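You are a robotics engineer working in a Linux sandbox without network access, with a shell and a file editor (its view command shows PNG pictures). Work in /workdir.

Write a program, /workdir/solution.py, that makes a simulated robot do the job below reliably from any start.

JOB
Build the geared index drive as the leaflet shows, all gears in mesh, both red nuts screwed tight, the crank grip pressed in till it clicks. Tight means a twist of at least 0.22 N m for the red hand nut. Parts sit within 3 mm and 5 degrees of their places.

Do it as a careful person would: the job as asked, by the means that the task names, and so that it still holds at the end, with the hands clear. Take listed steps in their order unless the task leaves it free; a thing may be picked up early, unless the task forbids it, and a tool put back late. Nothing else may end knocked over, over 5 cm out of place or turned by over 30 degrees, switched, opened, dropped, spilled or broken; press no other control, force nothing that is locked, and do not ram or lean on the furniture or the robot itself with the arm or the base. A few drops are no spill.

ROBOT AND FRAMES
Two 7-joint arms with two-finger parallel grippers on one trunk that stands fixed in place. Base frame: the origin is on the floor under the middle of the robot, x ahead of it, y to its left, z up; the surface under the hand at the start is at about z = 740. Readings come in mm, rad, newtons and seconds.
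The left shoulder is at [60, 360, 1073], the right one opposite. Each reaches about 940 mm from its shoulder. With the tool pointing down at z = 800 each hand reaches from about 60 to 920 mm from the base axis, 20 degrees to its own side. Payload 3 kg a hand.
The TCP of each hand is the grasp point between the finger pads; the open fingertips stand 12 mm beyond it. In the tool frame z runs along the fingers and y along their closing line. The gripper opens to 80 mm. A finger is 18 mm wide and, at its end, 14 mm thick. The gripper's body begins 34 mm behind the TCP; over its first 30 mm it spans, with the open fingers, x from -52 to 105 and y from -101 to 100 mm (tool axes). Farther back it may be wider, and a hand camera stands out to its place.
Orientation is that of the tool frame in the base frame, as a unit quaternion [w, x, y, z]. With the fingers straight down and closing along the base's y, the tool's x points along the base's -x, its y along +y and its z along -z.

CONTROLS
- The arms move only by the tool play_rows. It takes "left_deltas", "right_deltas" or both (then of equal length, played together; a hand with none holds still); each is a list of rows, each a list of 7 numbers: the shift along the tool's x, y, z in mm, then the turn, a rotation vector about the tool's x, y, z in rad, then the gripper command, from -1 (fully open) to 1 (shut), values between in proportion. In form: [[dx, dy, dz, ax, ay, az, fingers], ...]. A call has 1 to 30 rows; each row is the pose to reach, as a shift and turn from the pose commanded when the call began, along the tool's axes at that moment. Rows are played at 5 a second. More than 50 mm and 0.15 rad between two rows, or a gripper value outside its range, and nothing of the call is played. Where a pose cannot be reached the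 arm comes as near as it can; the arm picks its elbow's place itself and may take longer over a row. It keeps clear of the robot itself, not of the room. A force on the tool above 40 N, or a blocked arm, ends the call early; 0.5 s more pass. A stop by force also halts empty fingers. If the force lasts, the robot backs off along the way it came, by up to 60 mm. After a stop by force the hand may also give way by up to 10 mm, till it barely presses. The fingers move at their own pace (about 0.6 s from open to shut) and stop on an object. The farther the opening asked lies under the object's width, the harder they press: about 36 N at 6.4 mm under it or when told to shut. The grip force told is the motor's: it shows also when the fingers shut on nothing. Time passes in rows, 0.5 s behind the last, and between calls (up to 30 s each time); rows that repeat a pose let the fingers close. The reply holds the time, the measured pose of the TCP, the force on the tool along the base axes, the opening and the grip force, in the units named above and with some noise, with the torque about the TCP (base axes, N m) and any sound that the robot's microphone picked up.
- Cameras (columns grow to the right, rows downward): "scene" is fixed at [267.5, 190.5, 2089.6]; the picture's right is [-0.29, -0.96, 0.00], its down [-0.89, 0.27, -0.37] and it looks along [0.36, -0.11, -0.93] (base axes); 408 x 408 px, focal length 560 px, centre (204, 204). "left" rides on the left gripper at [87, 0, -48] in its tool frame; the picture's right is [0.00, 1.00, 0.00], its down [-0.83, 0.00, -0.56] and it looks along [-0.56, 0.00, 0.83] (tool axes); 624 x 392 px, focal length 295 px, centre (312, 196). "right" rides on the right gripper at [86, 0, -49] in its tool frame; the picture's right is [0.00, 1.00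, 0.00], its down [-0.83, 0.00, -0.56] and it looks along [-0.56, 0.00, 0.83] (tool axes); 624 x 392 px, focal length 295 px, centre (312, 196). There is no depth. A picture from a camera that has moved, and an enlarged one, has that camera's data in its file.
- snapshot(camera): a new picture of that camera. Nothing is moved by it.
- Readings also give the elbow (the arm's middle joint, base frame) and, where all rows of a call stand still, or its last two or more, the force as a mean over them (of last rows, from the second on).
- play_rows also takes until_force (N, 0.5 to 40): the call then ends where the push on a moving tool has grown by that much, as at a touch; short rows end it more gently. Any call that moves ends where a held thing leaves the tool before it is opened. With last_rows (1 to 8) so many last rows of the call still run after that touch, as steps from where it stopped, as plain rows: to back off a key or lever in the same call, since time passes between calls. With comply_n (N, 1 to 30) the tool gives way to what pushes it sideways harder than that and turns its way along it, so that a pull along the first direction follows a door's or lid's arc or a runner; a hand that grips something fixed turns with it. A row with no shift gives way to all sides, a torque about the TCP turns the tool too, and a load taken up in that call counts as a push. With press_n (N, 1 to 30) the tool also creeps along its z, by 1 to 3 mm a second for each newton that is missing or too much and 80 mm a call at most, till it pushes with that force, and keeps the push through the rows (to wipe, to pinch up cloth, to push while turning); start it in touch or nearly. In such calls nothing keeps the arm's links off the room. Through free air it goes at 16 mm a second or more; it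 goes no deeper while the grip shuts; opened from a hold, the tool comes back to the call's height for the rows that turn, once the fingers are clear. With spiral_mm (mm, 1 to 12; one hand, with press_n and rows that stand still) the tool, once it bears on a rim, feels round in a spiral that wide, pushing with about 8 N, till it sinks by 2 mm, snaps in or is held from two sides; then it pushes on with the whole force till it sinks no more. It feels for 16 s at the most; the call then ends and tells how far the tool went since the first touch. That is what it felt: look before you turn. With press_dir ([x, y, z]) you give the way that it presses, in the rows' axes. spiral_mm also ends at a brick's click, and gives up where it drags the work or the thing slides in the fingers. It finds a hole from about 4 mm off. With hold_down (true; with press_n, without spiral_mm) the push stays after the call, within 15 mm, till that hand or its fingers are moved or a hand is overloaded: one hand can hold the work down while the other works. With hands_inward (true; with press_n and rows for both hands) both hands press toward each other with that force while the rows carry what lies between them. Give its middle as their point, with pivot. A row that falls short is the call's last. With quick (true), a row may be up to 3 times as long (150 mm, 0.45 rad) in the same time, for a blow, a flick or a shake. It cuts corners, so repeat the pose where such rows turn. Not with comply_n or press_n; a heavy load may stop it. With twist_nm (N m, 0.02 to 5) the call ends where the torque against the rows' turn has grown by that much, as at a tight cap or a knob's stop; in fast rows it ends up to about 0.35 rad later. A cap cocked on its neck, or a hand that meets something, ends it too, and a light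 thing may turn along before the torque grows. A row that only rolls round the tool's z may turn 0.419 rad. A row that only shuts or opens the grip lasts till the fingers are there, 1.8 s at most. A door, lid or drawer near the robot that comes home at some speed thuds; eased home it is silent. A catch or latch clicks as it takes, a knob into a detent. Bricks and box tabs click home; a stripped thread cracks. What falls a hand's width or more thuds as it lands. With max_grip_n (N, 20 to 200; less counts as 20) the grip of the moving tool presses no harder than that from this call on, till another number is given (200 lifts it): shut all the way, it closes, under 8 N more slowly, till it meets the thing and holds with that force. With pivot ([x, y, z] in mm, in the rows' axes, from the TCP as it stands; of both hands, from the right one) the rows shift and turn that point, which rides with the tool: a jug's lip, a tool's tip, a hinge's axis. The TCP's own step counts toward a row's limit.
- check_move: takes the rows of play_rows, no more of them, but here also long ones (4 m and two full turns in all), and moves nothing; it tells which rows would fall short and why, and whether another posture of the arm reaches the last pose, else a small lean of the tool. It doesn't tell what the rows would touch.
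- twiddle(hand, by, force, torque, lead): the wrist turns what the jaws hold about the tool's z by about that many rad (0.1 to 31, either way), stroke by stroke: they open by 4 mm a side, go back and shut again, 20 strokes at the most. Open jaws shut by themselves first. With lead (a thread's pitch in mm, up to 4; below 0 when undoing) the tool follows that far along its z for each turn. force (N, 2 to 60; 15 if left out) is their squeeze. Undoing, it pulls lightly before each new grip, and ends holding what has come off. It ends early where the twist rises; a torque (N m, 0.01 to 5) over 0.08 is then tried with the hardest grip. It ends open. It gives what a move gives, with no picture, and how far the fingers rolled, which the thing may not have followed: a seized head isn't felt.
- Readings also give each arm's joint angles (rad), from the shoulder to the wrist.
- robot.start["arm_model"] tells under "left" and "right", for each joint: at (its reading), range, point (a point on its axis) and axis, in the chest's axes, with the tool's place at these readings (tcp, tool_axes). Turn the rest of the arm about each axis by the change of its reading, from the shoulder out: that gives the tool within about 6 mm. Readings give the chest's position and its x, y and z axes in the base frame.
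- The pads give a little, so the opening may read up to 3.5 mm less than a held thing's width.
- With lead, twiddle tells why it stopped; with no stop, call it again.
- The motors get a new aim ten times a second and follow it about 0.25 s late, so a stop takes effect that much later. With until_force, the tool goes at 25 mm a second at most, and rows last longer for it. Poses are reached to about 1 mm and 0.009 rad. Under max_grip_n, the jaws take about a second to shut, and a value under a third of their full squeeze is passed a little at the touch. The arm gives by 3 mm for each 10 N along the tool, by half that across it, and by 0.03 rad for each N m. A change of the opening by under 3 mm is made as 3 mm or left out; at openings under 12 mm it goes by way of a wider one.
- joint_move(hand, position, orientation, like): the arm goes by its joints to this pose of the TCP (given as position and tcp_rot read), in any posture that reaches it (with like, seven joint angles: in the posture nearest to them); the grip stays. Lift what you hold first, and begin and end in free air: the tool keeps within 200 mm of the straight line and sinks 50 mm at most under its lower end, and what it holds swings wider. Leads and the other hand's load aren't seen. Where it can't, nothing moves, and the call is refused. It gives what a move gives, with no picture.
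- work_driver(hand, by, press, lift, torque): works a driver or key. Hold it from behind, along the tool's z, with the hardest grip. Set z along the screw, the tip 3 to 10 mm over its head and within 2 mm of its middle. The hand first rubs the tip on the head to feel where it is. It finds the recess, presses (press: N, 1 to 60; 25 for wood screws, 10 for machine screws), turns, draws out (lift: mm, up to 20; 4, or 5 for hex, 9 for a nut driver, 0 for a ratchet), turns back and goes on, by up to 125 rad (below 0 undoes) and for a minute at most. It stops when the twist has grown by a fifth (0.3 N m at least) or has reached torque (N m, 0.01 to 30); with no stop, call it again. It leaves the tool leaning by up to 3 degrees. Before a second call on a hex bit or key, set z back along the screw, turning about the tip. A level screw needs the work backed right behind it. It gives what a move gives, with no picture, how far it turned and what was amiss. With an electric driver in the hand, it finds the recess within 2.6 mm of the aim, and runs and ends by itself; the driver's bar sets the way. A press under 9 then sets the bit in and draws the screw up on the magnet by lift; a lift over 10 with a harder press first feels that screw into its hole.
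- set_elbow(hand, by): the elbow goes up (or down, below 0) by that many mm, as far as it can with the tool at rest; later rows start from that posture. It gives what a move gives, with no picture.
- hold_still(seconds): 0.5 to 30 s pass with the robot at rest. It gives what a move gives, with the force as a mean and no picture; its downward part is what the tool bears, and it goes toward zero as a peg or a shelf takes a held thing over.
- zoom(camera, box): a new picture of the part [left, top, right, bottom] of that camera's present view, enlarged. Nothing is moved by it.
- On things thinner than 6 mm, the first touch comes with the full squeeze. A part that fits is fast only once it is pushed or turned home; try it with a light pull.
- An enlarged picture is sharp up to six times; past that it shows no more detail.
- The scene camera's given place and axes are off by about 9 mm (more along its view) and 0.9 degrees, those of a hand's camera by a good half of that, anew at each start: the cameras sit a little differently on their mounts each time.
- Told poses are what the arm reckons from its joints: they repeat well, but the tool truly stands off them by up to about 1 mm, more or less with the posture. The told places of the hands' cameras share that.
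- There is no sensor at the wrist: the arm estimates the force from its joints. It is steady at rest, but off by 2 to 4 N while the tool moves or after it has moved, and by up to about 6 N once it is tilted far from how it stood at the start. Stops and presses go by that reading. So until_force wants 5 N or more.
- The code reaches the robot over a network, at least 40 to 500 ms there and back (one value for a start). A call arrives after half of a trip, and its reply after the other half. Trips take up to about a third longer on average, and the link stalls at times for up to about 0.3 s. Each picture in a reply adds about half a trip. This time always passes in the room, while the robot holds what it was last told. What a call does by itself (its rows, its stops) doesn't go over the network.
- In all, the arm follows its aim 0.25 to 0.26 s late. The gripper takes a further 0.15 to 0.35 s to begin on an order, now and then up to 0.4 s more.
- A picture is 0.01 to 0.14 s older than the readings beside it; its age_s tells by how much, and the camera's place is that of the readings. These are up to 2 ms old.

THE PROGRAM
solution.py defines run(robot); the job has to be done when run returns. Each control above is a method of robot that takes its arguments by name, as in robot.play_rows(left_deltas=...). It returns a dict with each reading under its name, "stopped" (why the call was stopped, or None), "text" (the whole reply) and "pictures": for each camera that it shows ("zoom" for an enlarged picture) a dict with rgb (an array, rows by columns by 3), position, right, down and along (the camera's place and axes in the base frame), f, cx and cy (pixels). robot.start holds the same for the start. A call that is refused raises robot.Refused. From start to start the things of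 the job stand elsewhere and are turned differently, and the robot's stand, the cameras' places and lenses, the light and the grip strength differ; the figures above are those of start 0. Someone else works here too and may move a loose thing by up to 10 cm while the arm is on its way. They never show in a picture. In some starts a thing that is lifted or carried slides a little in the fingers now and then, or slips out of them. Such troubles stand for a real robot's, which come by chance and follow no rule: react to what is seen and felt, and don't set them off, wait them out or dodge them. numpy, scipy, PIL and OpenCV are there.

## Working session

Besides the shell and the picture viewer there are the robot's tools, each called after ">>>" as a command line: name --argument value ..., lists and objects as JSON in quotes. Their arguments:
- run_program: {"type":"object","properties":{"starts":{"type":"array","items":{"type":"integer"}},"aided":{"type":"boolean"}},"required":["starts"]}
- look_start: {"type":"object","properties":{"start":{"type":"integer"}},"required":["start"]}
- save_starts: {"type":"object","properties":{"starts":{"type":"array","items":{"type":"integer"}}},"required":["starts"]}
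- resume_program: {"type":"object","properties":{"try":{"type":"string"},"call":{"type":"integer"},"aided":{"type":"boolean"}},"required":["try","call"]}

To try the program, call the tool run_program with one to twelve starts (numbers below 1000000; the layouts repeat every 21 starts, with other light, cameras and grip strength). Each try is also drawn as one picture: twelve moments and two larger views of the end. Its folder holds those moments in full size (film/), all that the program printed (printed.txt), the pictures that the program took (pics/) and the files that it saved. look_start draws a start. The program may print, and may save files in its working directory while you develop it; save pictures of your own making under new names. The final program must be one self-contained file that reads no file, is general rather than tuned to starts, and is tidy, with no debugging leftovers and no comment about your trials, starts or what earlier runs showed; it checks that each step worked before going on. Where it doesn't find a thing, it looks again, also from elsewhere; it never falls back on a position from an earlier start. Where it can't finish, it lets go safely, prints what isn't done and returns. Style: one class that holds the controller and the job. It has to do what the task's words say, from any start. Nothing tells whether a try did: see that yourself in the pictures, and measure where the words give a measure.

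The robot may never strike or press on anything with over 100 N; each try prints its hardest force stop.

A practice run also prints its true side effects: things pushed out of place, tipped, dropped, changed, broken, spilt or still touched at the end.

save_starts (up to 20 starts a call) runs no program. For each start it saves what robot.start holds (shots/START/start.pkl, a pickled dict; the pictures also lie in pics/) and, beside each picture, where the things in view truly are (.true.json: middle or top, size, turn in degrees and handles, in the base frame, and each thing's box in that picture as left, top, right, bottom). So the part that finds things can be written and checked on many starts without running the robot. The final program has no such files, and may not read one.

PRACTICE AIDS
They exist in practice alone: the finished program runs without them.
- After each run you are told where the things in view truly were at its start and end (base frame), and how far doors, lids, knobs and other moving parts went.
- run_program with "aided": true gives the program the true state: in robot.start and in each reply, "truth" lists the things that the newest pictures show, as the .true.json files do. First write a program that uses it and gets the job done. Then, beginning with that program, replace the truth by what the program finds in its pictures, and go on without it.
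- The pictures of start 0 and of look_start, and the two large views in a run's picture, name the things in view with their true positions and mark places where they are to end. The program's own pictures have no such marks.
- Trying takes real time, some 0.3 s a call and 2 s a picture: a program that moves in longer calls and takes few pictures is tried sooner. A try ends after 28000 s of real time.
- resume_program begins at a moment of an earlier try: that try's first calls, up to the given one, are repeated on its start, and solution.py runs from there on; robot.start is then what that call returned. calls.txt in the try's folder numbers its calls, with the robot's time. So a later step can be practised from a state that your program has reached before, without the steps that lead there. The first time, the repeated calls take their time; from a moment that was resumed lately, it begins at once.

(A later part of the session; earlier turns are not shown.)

```bash
cd /workdir && cat debug.py build.py main_std.py main_stress.py ed.py devtools.py; cat sl.sh tr.sh lg.sh
```

```text
import pickle, time, base64, zlib, traceback
np.set_printoptions(suppress=True, precision=2, linewidth=250)
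def _fmt(a):
    if isinstance(a, np.ndarray) and a.shape == (4, 4):
        return f"<{a[0,3]:.1f} {a[1,3]:.1f} {a[2,3]:.1f} yaw {np.degrees(yaw_of(a)):.1f} lean {np.degrees(lean_of(a)):.1f}>"
    if isinstance(a, (float, np.floating)): return f"{a:.2f}"
    return str(a).replace("np.float64", "").replace("np.float32", "").replace("array", "")
class Dev(Builder):
    count = 0; calls = 0; t0 = time.time(); out = []
    def note(self, *a, views=None, sort=None):
        tag = ""
        if views:
            Dev.count += 1
            pose = next(x for x in a if isinstance(x, np.ndarray) and x.shape == (4, 4))
            v = views[0]; img = v.image.clip(0, 255).astype(np.uint8).copy()
            for p in visible_edges(v, sort.solids, pose)[1]:
                cv2.circle(img, tuple(int(t) for t in np.round(p * 16)), 10, (255, 0, 255), -1, cv2.LINE_AA, 4)
            tag = f"o{Dev.count:03d}"
            cv2.imwrite(f"{tag}_{a[0]}_{sort.name.replace(' ', '_')}.jpg", img[..., ::-1])
            pickle.dump(dict(tag=a[0], sort=sort.name, pose=pose, views=[dict(image=cv2.imencode('.png', w.image.clip(0,255).round().astype(np.uint8))[1], told=w.told, pose=w.pose, f=w.f, centre=w.centre, size=w.size, tool=w.tool) for w in views],
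                             width=dict(left=self.opening('left'), right=self.opening('right')), state=self.dump()), open(f"{tag}.pkl", "wb"))
        self.log(f"[{self.robot.n} {self.state['clock']:.0f}s]", tag, *map(_fmt, a))
    def log(self, *a):
        with open("log.txt", "a") as f: print(*a, file=f)
    def dump(self):
        ps = [dict((k, v) for k, v in vars(p).items() if k not in ("sort", "mate", "pin", "level")) for p in self.parts + [self.board]]
        return dict(parts=ps, n=self.robot.n, **{k: getattr(self, k) for k in KEEP})
    def checkpoint(self, part):
        i = -1 if part is None else [p is part for p in self.parts].index(True)
        self.save(f"ck{i + 1:02d}")
    def save(self, name):
        pickle.dump(dict(self.dump(), start=slim(self.robot.start)), open(name + ".pkl", "wb"))
        self.note("CHECKPOINT", name, f"real {time.time() - Dev.t0:.0f}s")
    def recover(self, attempt):
        if attempt: self.save(f"tr{self.robot.n:04d}")
        super().recover(attempt)
    def restore(self, d):
        for k in KEEP:
            if k in d: setattr(self, k, d[k])
        for p, q in zip(self.parts + [self.board], d["parts"]): vars(p).update({"done": q["fitted"], **q})
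KEEP = ("active", "jaw", "mount", "lens", "base", "bench", "leaflet", "arms", "felt", "looks", "mishaps")
def slim(start):
    return {**start, "pictures": {h: {**p, "rgb": np.zeros_like(p["rgb"])} for h, p in start["pictures"].items() if h != "scene"}}
def begin(robot, Dev=Dev):
    r = Counter(robot)
    if CK is None: return Dev(r)
    r.start = CK["start"]; r.n = CK["n"]
    b = Dev(r); b.restore(CK); b.state.update(robot.start)
    return b
class Counter:
    def __init__(s, robot): s.r = robot; s.n = 0; s.start = robot.start; s.Refused = robot.Refused
    def __getattr__(s, k):
        f = getattr(s.r, k)
        def g(**kw):
            s.n += 1
            r = f(**kw)
            h = kw.get("hand") or kw.get("camera") or ("left" if "left_deltas" in kw else "right")
            if h in SIDE and h + "_position" in r:
                rows = kw.get(h + "_deltas")
                with open("trace.txt", "a") as o: print(s.n, k, h, r["clock"], r[h + "_position"], "F", r[h + "_contact_force"], "M", r[h + "_moment"], "w", r[h + "_gripper_width"], r[h + "_finger_force"], "q", r[h + "_joint angles"], (len(rows), np.round(rows[-1], 2).tolist()) if rows else "", {a: b for a, b in kw.items() if "deltas" not in a}, (r["stopped"] or "")[:70], file=o)
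            if r.get("truth") and k in ("zoom", "snapshot"):
                with open("truth.txt", "a") as o: print(s.n, "; ".join(f"{t['name']} {t['centre']} y{t['yaw']:.0f} t{t['tilt']}" for t in r["truth"] if "centre" in t), file=o)
            extra = [l for l in r["text"].split("\n") if l != r["stopped"] and not l.startswith(("stops so far", "clock", "left_", "right_", "chest", "left joints", "right joints", "taken")) and "f, cx and cy" not in l]
            if extra or r["stopped"]:
                with open("log.txt", "a") as o: print(f"   <{s.n} {k}>", r["stopped"], extra, file=o)
            return r
        return g
_print = print
def print(*a, **k):
    _print(*a, **k)
    if "file" not in k:
        with open("log.txt", "a") as f: _print("!!", *a, file=f)
import sys,os,pickle,base64,zlib
# build.py [final] | build.py [ckpt.pkl]
final=len(sys.argv)>1 and sys.argv[1]=='final'
src=''.join(open(f).read() for f in ('vis.py','parts.py','stray.py','job.py'))
clean=''.join(l for l in src.splitlines(True) if '#DBG' not in l)
open('lib.py','w').write(src)
if final: src=clean
else:
    src+='\n\n'+open('debug.py').read()
    if len(sys.argv)>1:
        d=pickle.load(open(sys.argv[1],'rb')); print('resume at call',d['n'])
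        if 'start' not in d:
            import numpy as np
            st=pickle.load(open('shots/0/start.pkl','rb')); d['start']={**st,'pictures':{h:{**p,'rgb':np.zeros_like(p['rgb'])} for h,p in st['pictures'].items() if h!='scene'}}
        b=pickle.dumps(d)
        src+=f"\nCK = pickle.loads(zlib.decompress(base64.b64decode({base64.b64encode(zlib.compress(b))!r})))\n"
    else: src+="\nCK = None\n"
    src+=open('main_dev.py').read()
open('solution.py','w').write(src)
def run(robot):
    b = begin(robot)
    try:
        b.run()
    except Exception:
        print(traceback.format_exc())
class Stress(Dev):
    doom = None; dropped = set(); P = 0.6
    def pick(self, part, option):
        super().pick(part, option)
        i = [p is part for p in self.parts].index(True)
        if i not in self.dropped and self.rng.uniform() < self.P * (0.4 if part.sort.name in BROAD else 1):
            self.doom = self.rng.uniform(0.05, 0.95)
        self.dropped.add(i)
    def follow(self, hand, poses, **options):
        if self.doom is None or not self.held(hand) or len(poses) < 8:
            return super().follow(hand, poses, **options)
        k, self.doom = int(self.doom * (len(poses) - 3)) + 1, None
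        if k > 20:
            super().follow(hand, poses[:k - 10]); poses = poses[k - 10:]; k = 10
        back = inverse(self.tool(hand)); wide = max(-1, 1 - (self.opening(hand) + 14) / 40)
        rows = [[*map(float, (back @ p)[:3, 3]), *map(float, turn_of(back @ p)), 1 if j < k - 1 else wide] for j, p in enumerate(poses[:k + 2])]
        self.call("play_rows", **{f"{hand}_deltas": rows})
        self.note("INJECTED", self.held(hand).sort.name, self.pose_of(self.held(hand)))
        self.call("hold_still", seconds=1)
        self.set_jaws(hand, 0)
    def look_round(self, part, at):
        found = super().look_round(part, at)
        truth = self.robot.snapshot(camera="scene").get("truth") or self.state.get("truth") or []
        self.note("FOUND" if found else "MISSED", part.sort.name, *([apply(part.pose, part.sort.middle).round(), part.pose] if found else []),
                  "truth", [(t["centre"], t["tilt"]) for t in truth if part.sort.name.split()[-1] in t["name"] and part.sort.name.split()[0] in t["name"] and "centre" in t])
        return found
def run(robot):
    b = begin(robot, Stress)
    b.rng = np.random.default_rng(int(abs(robot.start["left_position"][0] * 10 + robot.start["right_position"][1] * 1000)) + SEED)
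    try:
        b.run()
    except Exception:
        print(traceback.format_exc())
SEED = 0
class Ed:
    def __init__(s,fn='job.py'): s.fn=fn; s.s=open(fn).read()
    def rep(s,old,new,all=False):
        n=s.s.count(old); assert n>=1,('missing',old); assert all or n==1,('multiple',old)
        s.s=s.s.replace(old,new)
    def between(s,a,b,new):
        i=s.s.index(a); j=s.s.index(b,i) if b else len(s.s)
        s.s=s.s[:i]+new+s.s[j:]
    def save(s): open(s.fn,'w').write(s.s)
from lib import *
import pickle
from PIL import Image
np.set_printoptions(suppress=True,precision=3,linewidth=200)
def overlay(view,solids,pose,sc=1,img=None,col=(255,0,255)):
    if img is None:
        img=cv2.resize(view.image.clip(0,255).astype(np.uint8),None,fx=sc,fy=sc,interpolation=cv2.INTER_CUBIC)
    _,px,n,_=visible_edges(view,solids,pose)
    for p in (px+.5)*sc-.5:
        cv2.circle(img,tuple(np.round(p*16).astype(int)),10,col,-1,cv2.LINE_AA,4)
    return img
def montage(ims,cols,fn):
    w=max(m.shape[1] for m in ims);h=max(m.shape[0] for m in ims)
    o=np.zeros((h*((len(ims)+cols-1)//cols),w*cols,3),np.uint8)
    for k,m in enumerate(ims): o[(k//cols)*h:(k//cols)*h+m.shape[0],(k%cols)*w:(k%cols)*w+m.shape[1]]=m
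    Image.fromarray(o).save(fn)
def back(view,px,z):
    d=view.pose[:3,:3]@np.r_[(np.array(px)-view.centre)/view.f,1]; o=view.pose[:3,3]
    return o+d*(z-o[2])/d[2]
SORTS={k.name:k for k in (BASE,BOARD,WHITE_SPACER,BLUE_SPACER,MIDDLE_GEAR,CRANK_GEAR,PINION,INDEX_GEAR,PILLAR,BRIDGE,NUT,ARM,GRIP)}
def load_obs(fn):
    d=pickle.load(open(fn,'rb')); vs=[]
    for w in d['views']:
        v=SimpleNamespace(**w); v.image=cv2.imdecode(w['image'],1).astype(np.float32); v.blockers=[]; vs.append(v)
    d['views']=vs; d['sort']=SORTS[d['sort']]
    return d
def P(a): return f"<{a[0,3]:.2f} {a[1,3]:.2f} {a[2,3]:.2f} yaw {np.degrees(yaw_of(a)):.2f} lean {np.degrees(lean_of(a)):.2f}>"
def fit_shape(make, p0, sp, obs, reaches=(3,2,1,.6,.5), pose_sp=(1,1,.15,0,0,.03)):
    """obs: list of (views, pose). make(p)->solids with a constant number of edge samples locally"""
    p=np.array(p0,float); sp=np.array(sp,float); poses=[o[1].copy() for o in obs]; ps=np.array(pose_sp,float)
    X=np.zeros((len(obs),6)); z=np.zeros(len(p))
    for reach in reaches:
        rows=[];ms=[];ws=[];sc=[]
        sol=make(p); alt=[make(p+d) for d in np.diag(np.full(len(p),.05))]
        for k,(vs,P0) in enumerate(obs):
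            pose=P0@frame(X[k,:3]*ps[:3],X[k,3:]*ps[3:])
            for v in vs:
                pts,px,n,_=visible_edges(v,sol,pose)
                if len(pts)<8: continue
                eye=apply(inverse(pose),v.pose[:3,3]); per=v.f/np.median(apply(inverse(v.pose),apply(pose,pts))[:,2])
                w=int(np.clip(round(reach*per),2,60)); off,wt=nearest_edges(v,px,n,w)
                J=np.zeros((len(pts),len(p)+6*len(obs)))
                from scipy.spatial import cKDTree
                for j,a in enumerate(alt):
                    q,_=edges_of(a,eye,0.03); i=cKDTree(q).query(pts)[1]
                    q0,_=edges_of(sol,eye,0.03); i0=cKDTree(q0).query(pts)[1]
                    J[:,j]=((project(v,apply(pose,q[i]))-project(v,apply(pose,q0[i0])))*n).sum(1)/.05*sp[j]
                for j in range(6):
                    d=np.zeros(6); d[j]=1e-3*ps[j]
                    J[:,len(p)+6*k+j]=((project(v,apply(pose@frame(d[:3],d[3:]),pts))-px)*n).sum(1)*1e3
                rows.append(J);ms.append(off);ws.append(wt);sc.append(np.full(len(pts),.3*w))
        J=np.vstack(rows);m=np.concatenate(ms);wt=np.concatenate(ws);s=np.concatenate(sc)
        cur=np.r_[z,X.ravel()]; st=np.zeros(J.shape[1])
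        for _ in range(6):
            w=wt/(1+((m-J@st)/s)**2)**2/(2*s)**2
            st=np.linalg.solve((J.T*w)@J+np.eye(len(st)),J.T@(w*m)-cur)
        cur+=st; z=cur[:len(p)]; X=cur[len(p):].reshape(-1,6); p=np.array(p0)+z*sp
        print(reach,p.round(2),np.mean((np.abs(m-J@st)<1.6*s)*np.minimum(1,2*wt)).round(2))
    return p,[o[1]@frame(X[k,:3]*ps[:3],X[k,3:]*ps[3:]) for k,o in enumerate(obs)]
import json
def load_pic(fn):
    j=json.load(open(fn[:-4]+'.json')); 
    p=dict(j); p['rgb']=np.array(Image.open(fn).convert('RGB'))
    return p
def builder_from(state,width=None,start=0):
    s0=pickle.load(open(f'shots/{start}/start.pkl','rb'))
    b=Builder(SimpleNamespace(start=s0)); b.note=lambda *a,**k:None
    for k,v in state.items():
        if k not in('parts','n'): setattr(b,k,v)
    for p,q in zip(b.parts+[b.board],state['parts']): vars(p).update(q)
    return b
def screen_obs(d,but):
    b=builder_from(d['state'])
    for v in d['views']:
        h=min(SIDE,key=lambda h:norm((v.told@b.mount[h]-v.pose).ravel())); v.fingers=finger_solids(d['width'][h])
    if but=='own': but=min((p for p in b.parts if p.sort is d['sort'] and p.pose is not None),key=lambda p:norm((d['views'][0].tool@p.pose if p.hand else b.pose_of(p))[:3,3]-d['pose'][:3,3]))
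    b.screened(d['views'],but); return b
#!/bin/sh
# sl.sh run from to  (call numbers)
awk -v a=$2 -v b=$3 '{ if (match($0,/^\[[0-9]+ /)) n=substr($0,2,RLENGTH-2)+0; else if (match($0,/^   <[0-9]+ /)) n=substr($0,5,RLENGTH-5)+0; if (n>=a && n<=b) print }' runs/$1/log.txt | grep -v "  close\|CHECKPOINT tr\|\]  spot \|calibration view\|^\[[0-9 s]*\]  $" | W=${W:-200} ./lg.sh
#!/bin/sh
# tr.sh run before after
grep -v "  close\|CHECKPOINT tr\| spot \|calibration view" runs/$1/log.txt | grep -B${2:-4} -A${3:-1} '^!! Tr' | W=${W:-190} ./lg.sh
#!/bin/sh
sed 's/; the commanded pose now lies on the row.s line, as far along as the tool got//g; s/the force on the tool changed by as much as was asked/TOUCH/g' "$@" | cut -c1-${W:-260}
```

```bash
cd /workdir && ls runs/020_start67 | head -60; W=260 ./sl.sh 020_start67 0 400 | head -80; cat t28.py
```

```text
calls.txt
ck00.pkl
ck01.pkl
film
film.png
log.txt
o001.pkl
o001_relocate_white_spacer.jpg
o002.pkl
o002_tumbled_white_spacer.jpg
o003.pkl
o003_tumbled_white_spacer.jpg
o004.pkl
o004_tumbled_white_spacer.jpg
o005.pkl
o005_tumbled_white_spacer.jpg
o006.pkl
o006_relocate_white_spacer.jpg
o007.pkl
o007_base_base.jpg
o008.pkl
o008_hold_white_spacer.jpg
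o009.pkl
o009_fitted_white_spacer.jpg
o010.pkl
o010_relocate_white_spacer.jpg
o011.pkl
o011_tumbled_white_spacer.jpg
o012.pkl
o012_tumbled_white_spacer.jpg
o013.pkl
o013_tumbled_white_spacer.jpg
o014.pkl
o014_tumbled_white_spacer.jpg
o015.pkl
o015_tumbled_white_spacer.jpg
o016.pkl
o016_tumbled_white_spacer.jpg
pics
printed.txt
solution.py
tr0088.pkl
tr0137.pkl
tr0195.pkl
tr0221.pkl
tr0247.pkl
tr0273.pkl
trace.txt
truth.txt
[4 6s]  base 0.87 <741.8 70.2 749.9 yaw -90.0 lean 0.7>
   <27 play_rows> stopped in row 15 (right hand): TOUCH []
[27 59s]  felt 758.10 [0.7, 0.3, 0.4]
[28 60s]  mount [  1.56   3.75  -4.43   0.03   0.96  -0.04   0.08 -11.59   0.47] 0.23 0.52
   <60 play_rows> stopped in row 14 (left hand): TOUCH []
[60 120s]  felt 758.10 [1.7, 1.5, 1.0]
[61 122s]  mount [  0.36  -1.6  -14.19   0.86   0.21  -0.16  -1.01  -0.25  -0.22] 0.26 0.92
[76 143s]  leaflet [[1184.0, 322.0], [988.0, 272.0], [964.0, 222.0], [959.0, 172.0], [950.0, 122.0], [948.0, 72.0], [943.0, 22.0], [939.0, -28.0], [934.0, -78.0], [929.0, -128.0], [959.0, -178.0], [1024.0, -228.0]] bench (515, -582, 690, 1305)
[76 143s]  CHECKPOINT ck00 real 782s
[76 143s]  direct white spacer 9.19 left 0 <598.4 309.6 763.1 yaw 180.0 lean 180.0>
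[79 178s] o001 relocate white spacer 0.95 <597.8 309.6 749.8 yaw 0.0 lean 0.0>
[84 185s]  gripped 2.68 22.50 44.80 [1.3, 1.7, 0.3]
[86 190s]  INJECTED white spacer <703.7 174.6 836.6 yaw -20.9 lean 0.3>
!! Trouble: the white spacer slipped out of the fingers
[98 211s] o002 tumbled white spacer 0.70 <691.8 191.8 757.3 yaw 0.9 lean 1.4> spot [691.84 191.97 762.1 ] known False
[98 211s] o003 tumbled white spacer 0.68 <692.0 191.8 757.3 yaw 160.0 lean 1.5> spot [705.95 203.74 745.1 ] known False
[98 211s] o004 tumbled white spacer 0.67 <691.9 191.8 757.3 yaw -33.9 lean 1.8> spot [680.95 203.74 785.1 ] known False
[98 211s] o005 tumbled white spacer 0.62 <935.7 -155.6 746.7 yaw -45.6 lean 76.1> spot [ 935.95 -161.26  745.1 ] known False
[99 211s]  FOUND white spacer [692. 192. 762.] <691.8 191.9 758.1 yaw 0.9 lean 0.0> truth [([692.0, 191.0, 762.0], 0), ([603.0, 369.0, 753.0], 0)]
[99 211s]  direct white spacer 9.18 left 0 <691.8 191.9 772.1 yaw 120.9 lean 180.0>
[102 250s] o006 relocate white spacer 0.95 <691.6 191.6 758.6 yaw 0.6 lean 0.0>
[107 256s]  gripped 2.77 22.30 44.80 [0.2, 1.2, 0.2]
[112 263s] o007 base 0.84 0.78 <730.6 70.5 757.9 yaw -89.8 lean 0.1>
[115 267s] o008 hold white spacer 0.89 <751.4 116.1 826.4 yaw 30.5 lean 0.6> moved [-0.71  0.59  0.31] [-0.07  0.28 -0.  ] width 22.30
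[119 272s]  lined up [-1.03  0.72 54.57] [ 0.05 -0.26  0.07] short 8
[121 278s]  lowered [-0.53 -0.08  7.77] [2.2, 1.6, 0.6] [-0.15, 0.07, 0.04]
[125 283s] o009 fitted white spacer 0.91 <749.9 115.7 758.8 yaw 30.0 lean 0.0> local <-45.2 19.4 0.9 yaw 119.8 lean 0.0>
[125 283s]  CHECKPOINT ck01 real 1178s
[125 283s]  direct white spacer 6.85 left 0 <602.1 369.7 763.1 yaw 150.0 lean 180.0>
[128 289s] o010 relocate white spacer 0.95 <602.3 369.8 749.7 yaw -0.1 lean 0.0>
[133 295s]  gripped 3.02 21.40 44.40 [-0.3, 2.6, 0.5]
[135 300s]  INJECTED white spacer <623.8 314.9 791.1 yaw 3.9 lean 0.0>
!! Trouble: the white spacer slipped out of the fingers
[147 322s] o011 tumbled white spacer 0.52 <618.6 330.1 752.0 yaw 106.1 lean 15.5> spot [616.92 330.77 753.1 ] known False
[147 322s] o012 tumbled white spacer 0.53 <618.6 330.1 752.0 yaw 105.4 lean 15.2> spot [630.95 338.74 744.96] known False
[148 322s]  MISSED white spacer truth [([750.0, 115.0, 762.0], 0), ([617.0, 329.0, 753.0], 0)]
[183 440s] o013 tumbled white spacer 0.56 <617.8 330.3 749.4 yaw -10.0 lean 5.4> spot [616.63 330.24 753.1 ] known False
[183 440s] o014 tumbled white spacer 0.57 <617.8 330.2 749.5 yaw 37.9 lean 5.7> spot [630.95 338.74 744.96] known False
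[183 440s] o015 tumbled white spacer 0.30 <753.0 186.4 752.1 yaw 30.9 lean 46.2> spot [765.95 193.74 744.96] known False
[184 440s]  MISSED white spacer truth [([750.0, 115.0, 762.0], 0), ([617.0, 329.0, 753.0], 0)]
[194 492s] o016 tumbled white spacer 0.83 <919.9 -126.6 749.3 yaw 127.4 lean 52.1> spot [ 925.95 -151.26  744.96] known False
[195 492s]  FOUND white spacer [ 923. -127.  752.] <919.9 -126.6 749.3 yaw 127.4 lean 52.1> truth [([750.0, 115.0, 762.0], 0), ([617.0, 329.0, 753.0], 0)]
!! Trouble: the white spacer can't be taken where it lies
!! Trouble: the white spacer can't be taken where it lies
!! Trouble: the white spacer can't be taken where it lies
!! Trouble: the white spacer can't be taken where it lies
!! Trouble: the white spacer can't be taken where it lies
!! Trouble: the white spacer can't be taken where it lies
!! Trouble: the white spacer can't be taken where it lies
!! Trouble: the white spacer can't be taken where it lies
!! Trouble: the white spacer can't be taken where it lies
!! Not done: white spacer, blue spacer, middle gear, crank gear, pinion, index gear, pillar, pillar, bridge, nut, nut, crank arm, crank grip
from devtools import *
import re,glob
s0=pickle.load(open('shots/0/start.pkl','rb'))
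def fk(h,q):
    m=s0['arm_model'][h]; T=np.eye(4); pts=[];axs=[]
    for at,p,a,v in zip(m['at'],m['point'],m['axis'],q):
        pts.append(apply(T,p)); axs.append(T[:3,:3]@a)
        T=T@frame(p,np.array(a)*(v-at))@frame(-np.array(p))
    tool=np.eye(4); tool[:3,:3]=np.array(m['tool_axes']).T; tool[:3,3]=m['tcp']
    C=frame(s0['chest position'])
    return apply(C,pts),np.array(axs),C@T@tool
b=Builder(SimpleNamespace(start=s0)); print(b.arms)
pins=np.array([(750,182,830),(750,-48,830)])
def seg(p,a,c):
    t=np.clip((p-a)@(c-a)/((c-a)@(c-a)),0,1); return norm(p-a-t*(c-a)),t
rows=[]
for f in sorted(glob.glob('runs/0[12][0-9]_start*/trace.txt')):
    if not ('017' in f or '019' in f or '020' in f): continue
    for l in open(f):
        h=l.split()[2]; q=[float(x) for x in re.search(r' q \[([^]]*)\]',l).group(1).split(',')]
        pts,axs,tool=fk(h,q)
        if pts[4][2]<930 and 'play' in l:
            arm=b.arms[h]; c=tool[:3,3]-arm.along*tool[:3,2]
            E=pts[3]; W=pts[4]
            u=arm.shoulder+[0,0,0]-c; u-=tool[:3,2]*(u@tool[:3,2]); W2=c+arm.across*u/norm(u)
            d=min(seg(p,W,W-axs[4]*300) for p in pins)
            rows.append((d[0],f[5:16],l.split()[0],h,tool[:3,3].round(),round(np.degrees(np.pi-lean_of(tool))),'W',W.round(),'W2-W',(W2-W).round(),'fore',(-axs[4]).round(2),'j6',axs[5].round(2),round(d[1],2)))
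for r in sorted(rows,key=lambda r:r[0])[:14]: print(round(r[0]),*r[1:])
print('lowest W');
for r in sorted(rows,key=lambda r:r[7][2])[:40:4]: print(round(r[0]),*r[1:])
```

```bash
cd /workdir && cat mont.py; python3 mont.py /tmp/m.png 2 1 runs/020_start67/o011*.jpg runs/020_start67/o013*.jpg runs/020_start67/o002*.jpg runs/020_start67/o016*.jpg
```

```text
import sys
from PIL import Image, ImageDraw
out=sys.argv[1]; cols=int(sys.argv[2]); sc=float(sys.argv[3]); fs=sys.argv[4:]
ims=[Image.open(f).convert('RGB') for f in fs]
ims=[m.resize((int(m.width*sc),int(m.height*sc)),Image.LANCZOS) if sc!=1 else m for m in ims]
w=max(m.width for m in ims);h=max(m.height for m in ims)
o=Image.new('RGB',(w*cols,h*((len(ims)+cols-1)//cols)))
for i,m in enumerate(ims):
    ImageDraw.Draw(m).text((3,3),fs[i].split('/')[-1],fill=(255,255,0))
    o.paste(m,((i%cols)*w,(i//cols)*h))
o.save(out)
```

View /tmp/m.png

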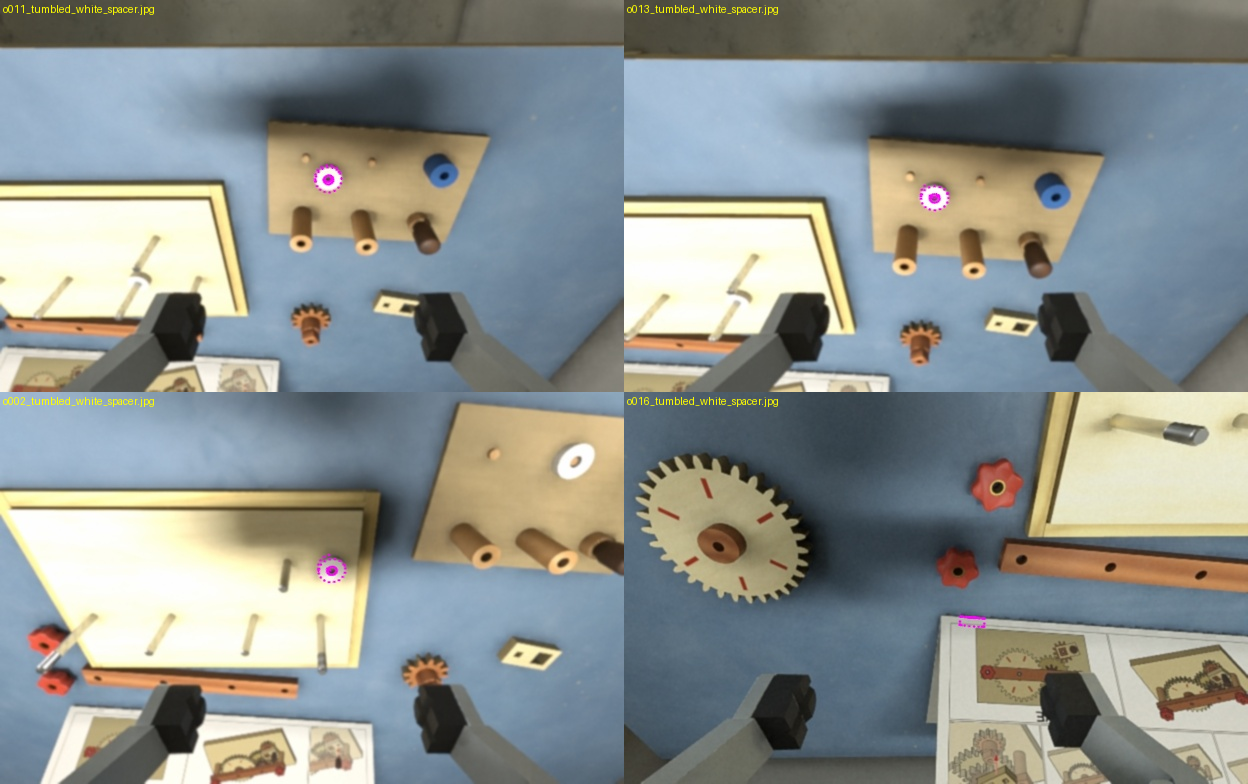

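```bash
cd /workdir && for r in runs/017_start* runs/019_start* runs/020_start*; do awk '/direct crank grip/{f=1} f' $r/log.txt | grep "direct crank grip\|lowered\|pressed\|eased\|!!" | cut -c1-150 | sed "s|^|${r#runs/} |" | head -14; done | head -150
```

```text
017_start21 [506 1132s]  direct crank grip 0.14 left 0 15.00
017_start21 [529 1172s]  lowered [0.44 0.9  1.24] [-0.1, -1.0, 4.9] [0.02, 0.07, 0.15]
017_start21 [530 1176s]  pressed 13 <682.7 180.0 829.6 yaw 165.7 lean 179.3> -1.86 [-2.2, 3.7, 13.7]
017_start21 !! The drive is built.
017_start23 [522 1237s]  direct crank grip 0.14 left 0 -0.00
017_start23 [545 1278s]  lowered [-0.5  -0.27 -0.54] [0.4, -2.5, 2.0] [-0.07, -0.06, 0.2]
017_start23 [546 1281s]  pressed 13 <680.7 180.9 829.4 yaw 165.9 lean 178.9> -3.14 [-1.3, 0.3, 14.5]
017_start23 [547 1284s]  pressed 16 <680.8 181.5 828.8 yaw 165.5 lean 179.0> -3.74 [-0.4, 3.8, 16.0]
017_start23 !! The drive is built.
017_start25 [489 1090s]  direct crank grip 0.13 left 0 -0.00
017_start25 [510 1117s]  lowered [0.55 0.68 0.2 ] [0.0, 1.1, 2.7] [-0.21, -0.09, 0.12]
017_start25 [511 1121s]  pressed 13 <681.4 179.7 829.9 yaw 165.4 lean 178.9> -2.10 [-3.1, 1.1, 12.4]
017_start25 !! The drive is built.
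017_start28 [469 1061s]  direct crank grip 0.07 left 0 -0.00
017_start28 [492 1100s]  lowered [ 0.29  0.52 -0.21] [-0.8, 0.4, 3.3] [-0.06, -0.08, 0.09]
017_start28 [493 1103s]  pressed 13 <679.5 180.5 829.7 yaw 164.3 lean 179.5> -2.31 [-2.6, 0.3, 12.0]
017_start28 [494 1106s]  pressed 16 <679.7 181.0 828.1 yaw 164.6 lean 179.8> -3.91 [-4.1, 1.8, 15.4]
017_start28 !! The drive is built.
017_start29 [518 1093s]  direct crank grip 0.14 left 0 15.00
017_start29 [539 1118s]  lowered [0.77 0.16 0.36] [-0.3, 1.5, 3.7] [-0.33, -0.14, 0.1]
017_start29 [540 1121s]  pressed 13 <681.5 179.3 832.8 yaw 164.1 lean 179.7> -0.74 [-0.6, 3.1, 12.6]
017_start29 [541 1124s]  pressed 16 <681.7 179.6 830.1 yaw 164.1 lean 179.9> -3.44 [-2.0, 4.0, 14.9]
017_start29 !! The drive is built.
017_start30 [571 1205s]  direct crank grip 0.17 left 0 15.00
017_start30 [594 1241s]  lowered [-0.18  0.53  4.37] [2.3, -1.1, -0.1] [0.1, 0.41, 0.12]
017_start30 [595 1244s]  pressed 13 <678.0 180.2 829.8 yaw 165.5 lean 179.8> -2.33 [-1.2, 1.6, 11.3]
017_start30 [596 1248s]  pressed 16 <678.0 180.2 826.9 yaw 165.7 lean 179.9> -5.23 [-2.8, 4.3, 16.6]
017_start30 !! The drive is built.
019_start24 [544 1341s]  direct crank grip 0.22 left 0 <644.1 421.2 786.6 yaw -180.0 lean 180.0>
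019_start24 [565 1374s]  lowered [ 0.1  -0.3   0.94] [-1.5, 1.2, 6.4] [-0.24, -0.24, -0.11]
019_start24 [566 1377s]  pressed 13 <678.8 180.3 829.5 yaw 168.8 lean 179.7> -0.86 [-2.5, 4.2, 12.6]
019_start24 [567 1380s]  pressed 16 <679.2 180.2 829.0 yaw 168.9 lean 179.7> -1.36 [-3.4, 5.3, 16.0]
019_start24 [568 1384s]  pressed 20 <679.3 180.7 827.9 yaw 168.8 lean 179.7> -2.46 [-6.2, 5.5, 18.9]
019_start24 !! The drive is built.
019_start26 [524 1190s]  direct crank grip 0.13 left 0 <692.8 429.2 786.7 yaw 180.0 lean 180.0>
019_start26 [545 1219s]  lowered [ 1.11 -0.2   0.98] [-0.1, 1.1, 2.9] [-0.13, 0.08, 0.07]
019_start26 [546 1222s]  pressed 13 <679.6 179.2 829.3 yaw 169.1 lean 179.7> -1.72 [0.0, 3.3, 12.3]
019_start26 !! The drive is built.
020_start64 [754 1814s]  direct crank grip 0.19 left 0 <638.8 397.8 786.7 yaw 180.0 lean 180.0>
020_start64 !! Trouble: the crank grip slipped out of the fingers
020_start64 [777 1847s]  direct crank grip 33.36 left 54 <761.5 314.4 758.0 yaw 92.4 lean 145.3>
020_start64 !! Trouble: the crank grip slipped out of the fingers
020_start64 [853 2003s]  direct crank grip 33.58 right 46 <528.6 36.1 757.2 yaw -29.7 lean 137.4>
020_start64 [877 2049s]  lowered [-0.56  1.56  7.23] [-2.6, 0.8, 4.7] [0.1, 0.13, 0.01]
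020_start64 [878 2060s]  eased 0 [ 3.04 -2.54  1.03] <675.0 169.6 840.7 yaw -144.0 lean 134.0> [-0.9, -0.6, 3.8]
020_start64 [879 2063s]  pressed 13 <675.2 170.4 822.6 yaw -144.1 lean 133.5> -17.07 [-0.4, -2.0, 7.3]
020_start64 [880 2066s]  pressed 16 <675.3 172.1 820.4 yaw -143.7 lean 132.9> -19.27 [-2.6, 1.3, 16.0]
020_start64 [881 2069s]  pressed 20 <675.7 172.1 820.2 yaw -143.7 lean 132.8> -19.47 [0.3, 1.5, 20.0]
020_start64 [882 2073s]  pressed 25 <676.3 172.0 820.1 yaw -143.3 lean 132.6> -19.57 [0.8, 0.3, 23.9]
020_start64 [883 2074s]  pressed 30 <676.3 174.8 819.1 yaw -137.0 lean 133.0> -20.57 [-2.9, -1.8, 5.4]
020_start64 [884 2078s]  pressed 30 <676.6 175.8 817.7 yaw -136.9 lean 131.9> -21.97 [-6.2, -3.1, 29.8]
020_start64 !! Trouble: the crank grip didn't click
020_start66 [767 1916s]  direct crank grip 0.15 left 0 <644.2 421.1 785.9 yaw 179.9 lean 180.0>
020_start66 [788 1945s]  lowered [ 0.35 -0.01  5.55] [0.2, 0.5, 2.7] [-0.04, 0.04, -0.04]
020_start66 [789 1948s]  pressed 13 <680.5 178.9 830.9 yaw 164.4 lean 179.2> -0.85 [-0.2, 5.1, 13.0]
020_start66 [790 1951s]  pressed 16 <681.4 179.4 829.8 yaw 164.7 lean 179.3> -1.95 [-4.4, 5.0, 15.8]
020_start66 [791 1954s]  pressed 20 <681.3 180.3 828.8 yaw 164.5 lean 179.5> -2.95 [-5.8, 5.9, 21.1]
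020_start66 !! The drive is built.
020_start68 [605 1406s]  direct crank grip 0.14 left 0 <691.6 429.9 786.0 yaw 179.9 lean 180.0>
020_start68 [627 1438s]  lowered [0.58 0.4  0.52] [-2.8, -0.6, 3.5] [0.03, -0.23, -0.11]
020_start68 [628 1441s]  pressed 13 <680.9 180.3 829.3 yaw 163.9 lean 179.2> -1.38 [-2.2, 1.2, 12.0]
020_start68 [629 1444s]  pressed 16 <680.9 180.8 828.1 yaw 163.8 lean 179.3> -2.58 [-4.4, 1.5, 17.0]
020_start68 !! The drive is built.
020_start73 [819 2129s]  direct crank grip 0.16 left 0 <726.0 398.4 786.2 yaw 179.9 lean 180.0>
020_start73 !! Trouble: the crank grip slipped out of the fingers
020_start73 [869 2225s]  direct crank grip 35.47 right 54 <541.5 36.2 757.5 yaw -38.4 lean 145.5>
020_start73 !! Trouble: the crank arm doesn't show clearly
020_start73 !! Trouble: the crank arm doesn't show clearly
020_start73 !! Trouble: the crank arm doesn't show clearly
020_start73 !! Trouble: the crank arm doesn't show clearly
020_start73 !! Trouble: the crank arm doesn't show clearly
020_start73 !! Trouble: the crank arm doesn't show clearly
020_start73 !! Trouble: the crank arm doesn't show clearly
020_start73 !! Trouble: the crank arm doesn't show clearly
020_start73 !! Trouble: the crank arm doesn't show clearly
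020_start73 !! Not done: crank grip
```

```bash
cd /workdir && time python3 t28.py
```

```text
{'left': namespace(shoulder=array([  59.8,  359.9, 1072.9]), span=np.float64(719.3105425168033), along=np.float64(206.98065), across=np.float64(87.98943417011789), roll=[-3.64774, 2.07694]), 'right': namespace(shoulder=array([  59.8, -360.1, 1072.9]), span=np.float64(719.3584155470819), along=np.float64(207.04652), across=np.float64(88.06241284390069), roll=[-3.64774, 2.07694])}
52 017_start29 336 left [910. 165. 770.] 41 W [728. 240. 880.] W2-W [-15. -34.  -9.] fore [ 0.76 -0.25 -0.6 ] j6 [0.54 0.76 0.37] 0.2
52 017_start29 335 left [906. 164. 774.] 40 W [727. 240. 886.] W2-W [-16. -34.  -9.] fore [ 0.75 -0.25 -0.61] j6 [0.55 0.75 0.36] 0.22
53 020_start71 438 left [909. 166. 768.] 40 W [729. 243. 879.] W2-W [-17. -35. -10.] fore [ 0.76 -0.26 -0.59] j6 [0.55 0.75 0.37] 0.2
54 020_start71 437 left [906. 165. 774.] 40 W [728. 243. 886.] W2-W [-17. -36. -10.] fore [ 0.75 -0.27 -0.6 ] j6 [0.56 0.74 0.37] 0.22
54 017_start28 333 left [887.  98. 767.] 32 W [721. 168. 902.] W2-W [-12. -23.  -5.] fore [ 0.76 -0.35 -0.55] j6 [0.55 0.79 0.27] 0.19
55 020_start70 397 left [887.  96. 766.] 32 W [717. 160. 900.] W2-W [ -8. -16.  -3.] fore [ 0.76 -0.3  -0.57] j6 [0.5  0.84 0.22] 0.19
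58 020_start70 396 left [886.  97. 773.] 32 W [717. 162. 907.] W2-W [ -8. -17.  -3.] fore [ 0.76 -0.3  -0.58] j6 [0.5  0.84 0.23] 0.21
59 017_start28 332 left [886.  98. 774.] 32 W [721. 169. 909.] W2-W [-12. -24.  -5.] fore [ 0.76 -0.35 -0.55] j6 [0.56 0.78 0.27] 0.2
65 020_start64 450 left [869. 128. 767.] 24 W [721. 184. 927.] W2-W [-12. -23.  -5.] fore [ 0.74 -0.36 -0.57] j6 [0.56 0.79 0.24] 0.26
66 019_start22 396 left [868. 127. 766.] 24 W [721. 183. 927.] W2-W [-12. -23.  -5.] fore [ 0.74 -0.36 -0.56] j6 [0.57 0.79 0.25] 0.25
68 017_start22 356 left [868. 126. 767.] 24 W [721. 182. 928.] W2-W [-12. -23.  -5.] fore [ 0.75 -0.36 -0.56] j6 [0.56 0.79 0.24] 0.26
69 017_start29 332 left [907. 165. 808.] 40 W [728. 242. 920.] W2-W [-17. -36.  -9.] fore [ 0.76 -0.26 -0.6 ] j6 [0.55 0.75 0.36] 0.29
70 020_start71 434 left [907. 164. 806.] 40 W [730. 243. 919.] W2-W [-18. -37. -10.] fore [ 0.76 -0.28 -0.59] j6 [0.57 0.73 0.38] 0.28
72 020_start68 448 left [869. 122. 767.] 24 W [722. 177. 928.] W2-W [-13. -24.  -6.] fore [ 0.75 -0.37 -0.55] j6 [0.58 0.77 0.26] 0.24
lowest W
334 020_start73 707 right [ 794. -301.  756.] 46 W [ 603. -346.  865.] W2-W [-14.  30. -19.] fore [-0.47  0.38  0.8 ] j6 [-0.49  0.64 -0.6 ] 0.06
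297 017_start23 489 left [573.  10. 760.] 38 W [446. 161. 869.] W2-W [-29. -37.   7.] fore [ 0.13 -0.14 -0.98] j6 [0.77 0.64 0.02] 0.25
52 017_start29 336 left [910. 165. 770.] 41 W [728. 240. 880.] W2-W [-15. -34.  -9.] fore [ 0.76 -0.25 -0.6 ] j6 [0.54 0.76 0.37] 0.2
54 020_start71 437 left [906. 165. 774.] 40 W [728. 243. 886.] W2-W [-17. -36. -10.] fore [ 0.75 -0.27 -0.6 ] j6 [0.56 0.74 0.37] 0.22
320 020_start70 470 left [573.  10. 765.] 34 W [417. 114. 889.] W2-W [-1. -1. -0.] fore [ 0.22 -0.03 -0.97] j6 [0.61 0.78 0.11] 0.43
228 020_start71 511 left [578.   8. 765.] 33 W [498. 172. 895.] W2-W [-61. -52.   4.] fore [ 0.26 -0.16 -0.95] j6 [0.93 0.29 0.21] 0.42
296 020_start64 561 left [579.  88. 769.] 36 W [399. 132. 897.] W2-W [11. 15.  9.] fore [ 0.39  0.22 -0.9 ] j6 [0.47 0.79 0.4 ] 0.69
316 020_start70 469 left [574.  11. 774.] 34 W [417. 114. 898.] W2-W [-1. -1. -0.] fore [ 0.24 -0.04 -0.97] j6 [0.61 0.78 0.12] 0.48
267 020_start64 883 right [676. 175. 818.] 47 W [510.  46. 900.] W2-W [ 4. -4.  2.] fore [-0.57 -0.26  0.78] j6 [-0.67  0.69 -0.26] 0.0
259 020_start64 879 right [675. 170. 823.] 47 W [515.  34. 902.] W2-W [-0.  0. -0.] fore [-0.49 -0.32  0.81] j6 [-0.68  0.72 -0.13] 0.0
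real	0m3.724s
user	0m3.286s
sys	0m0.214s
```

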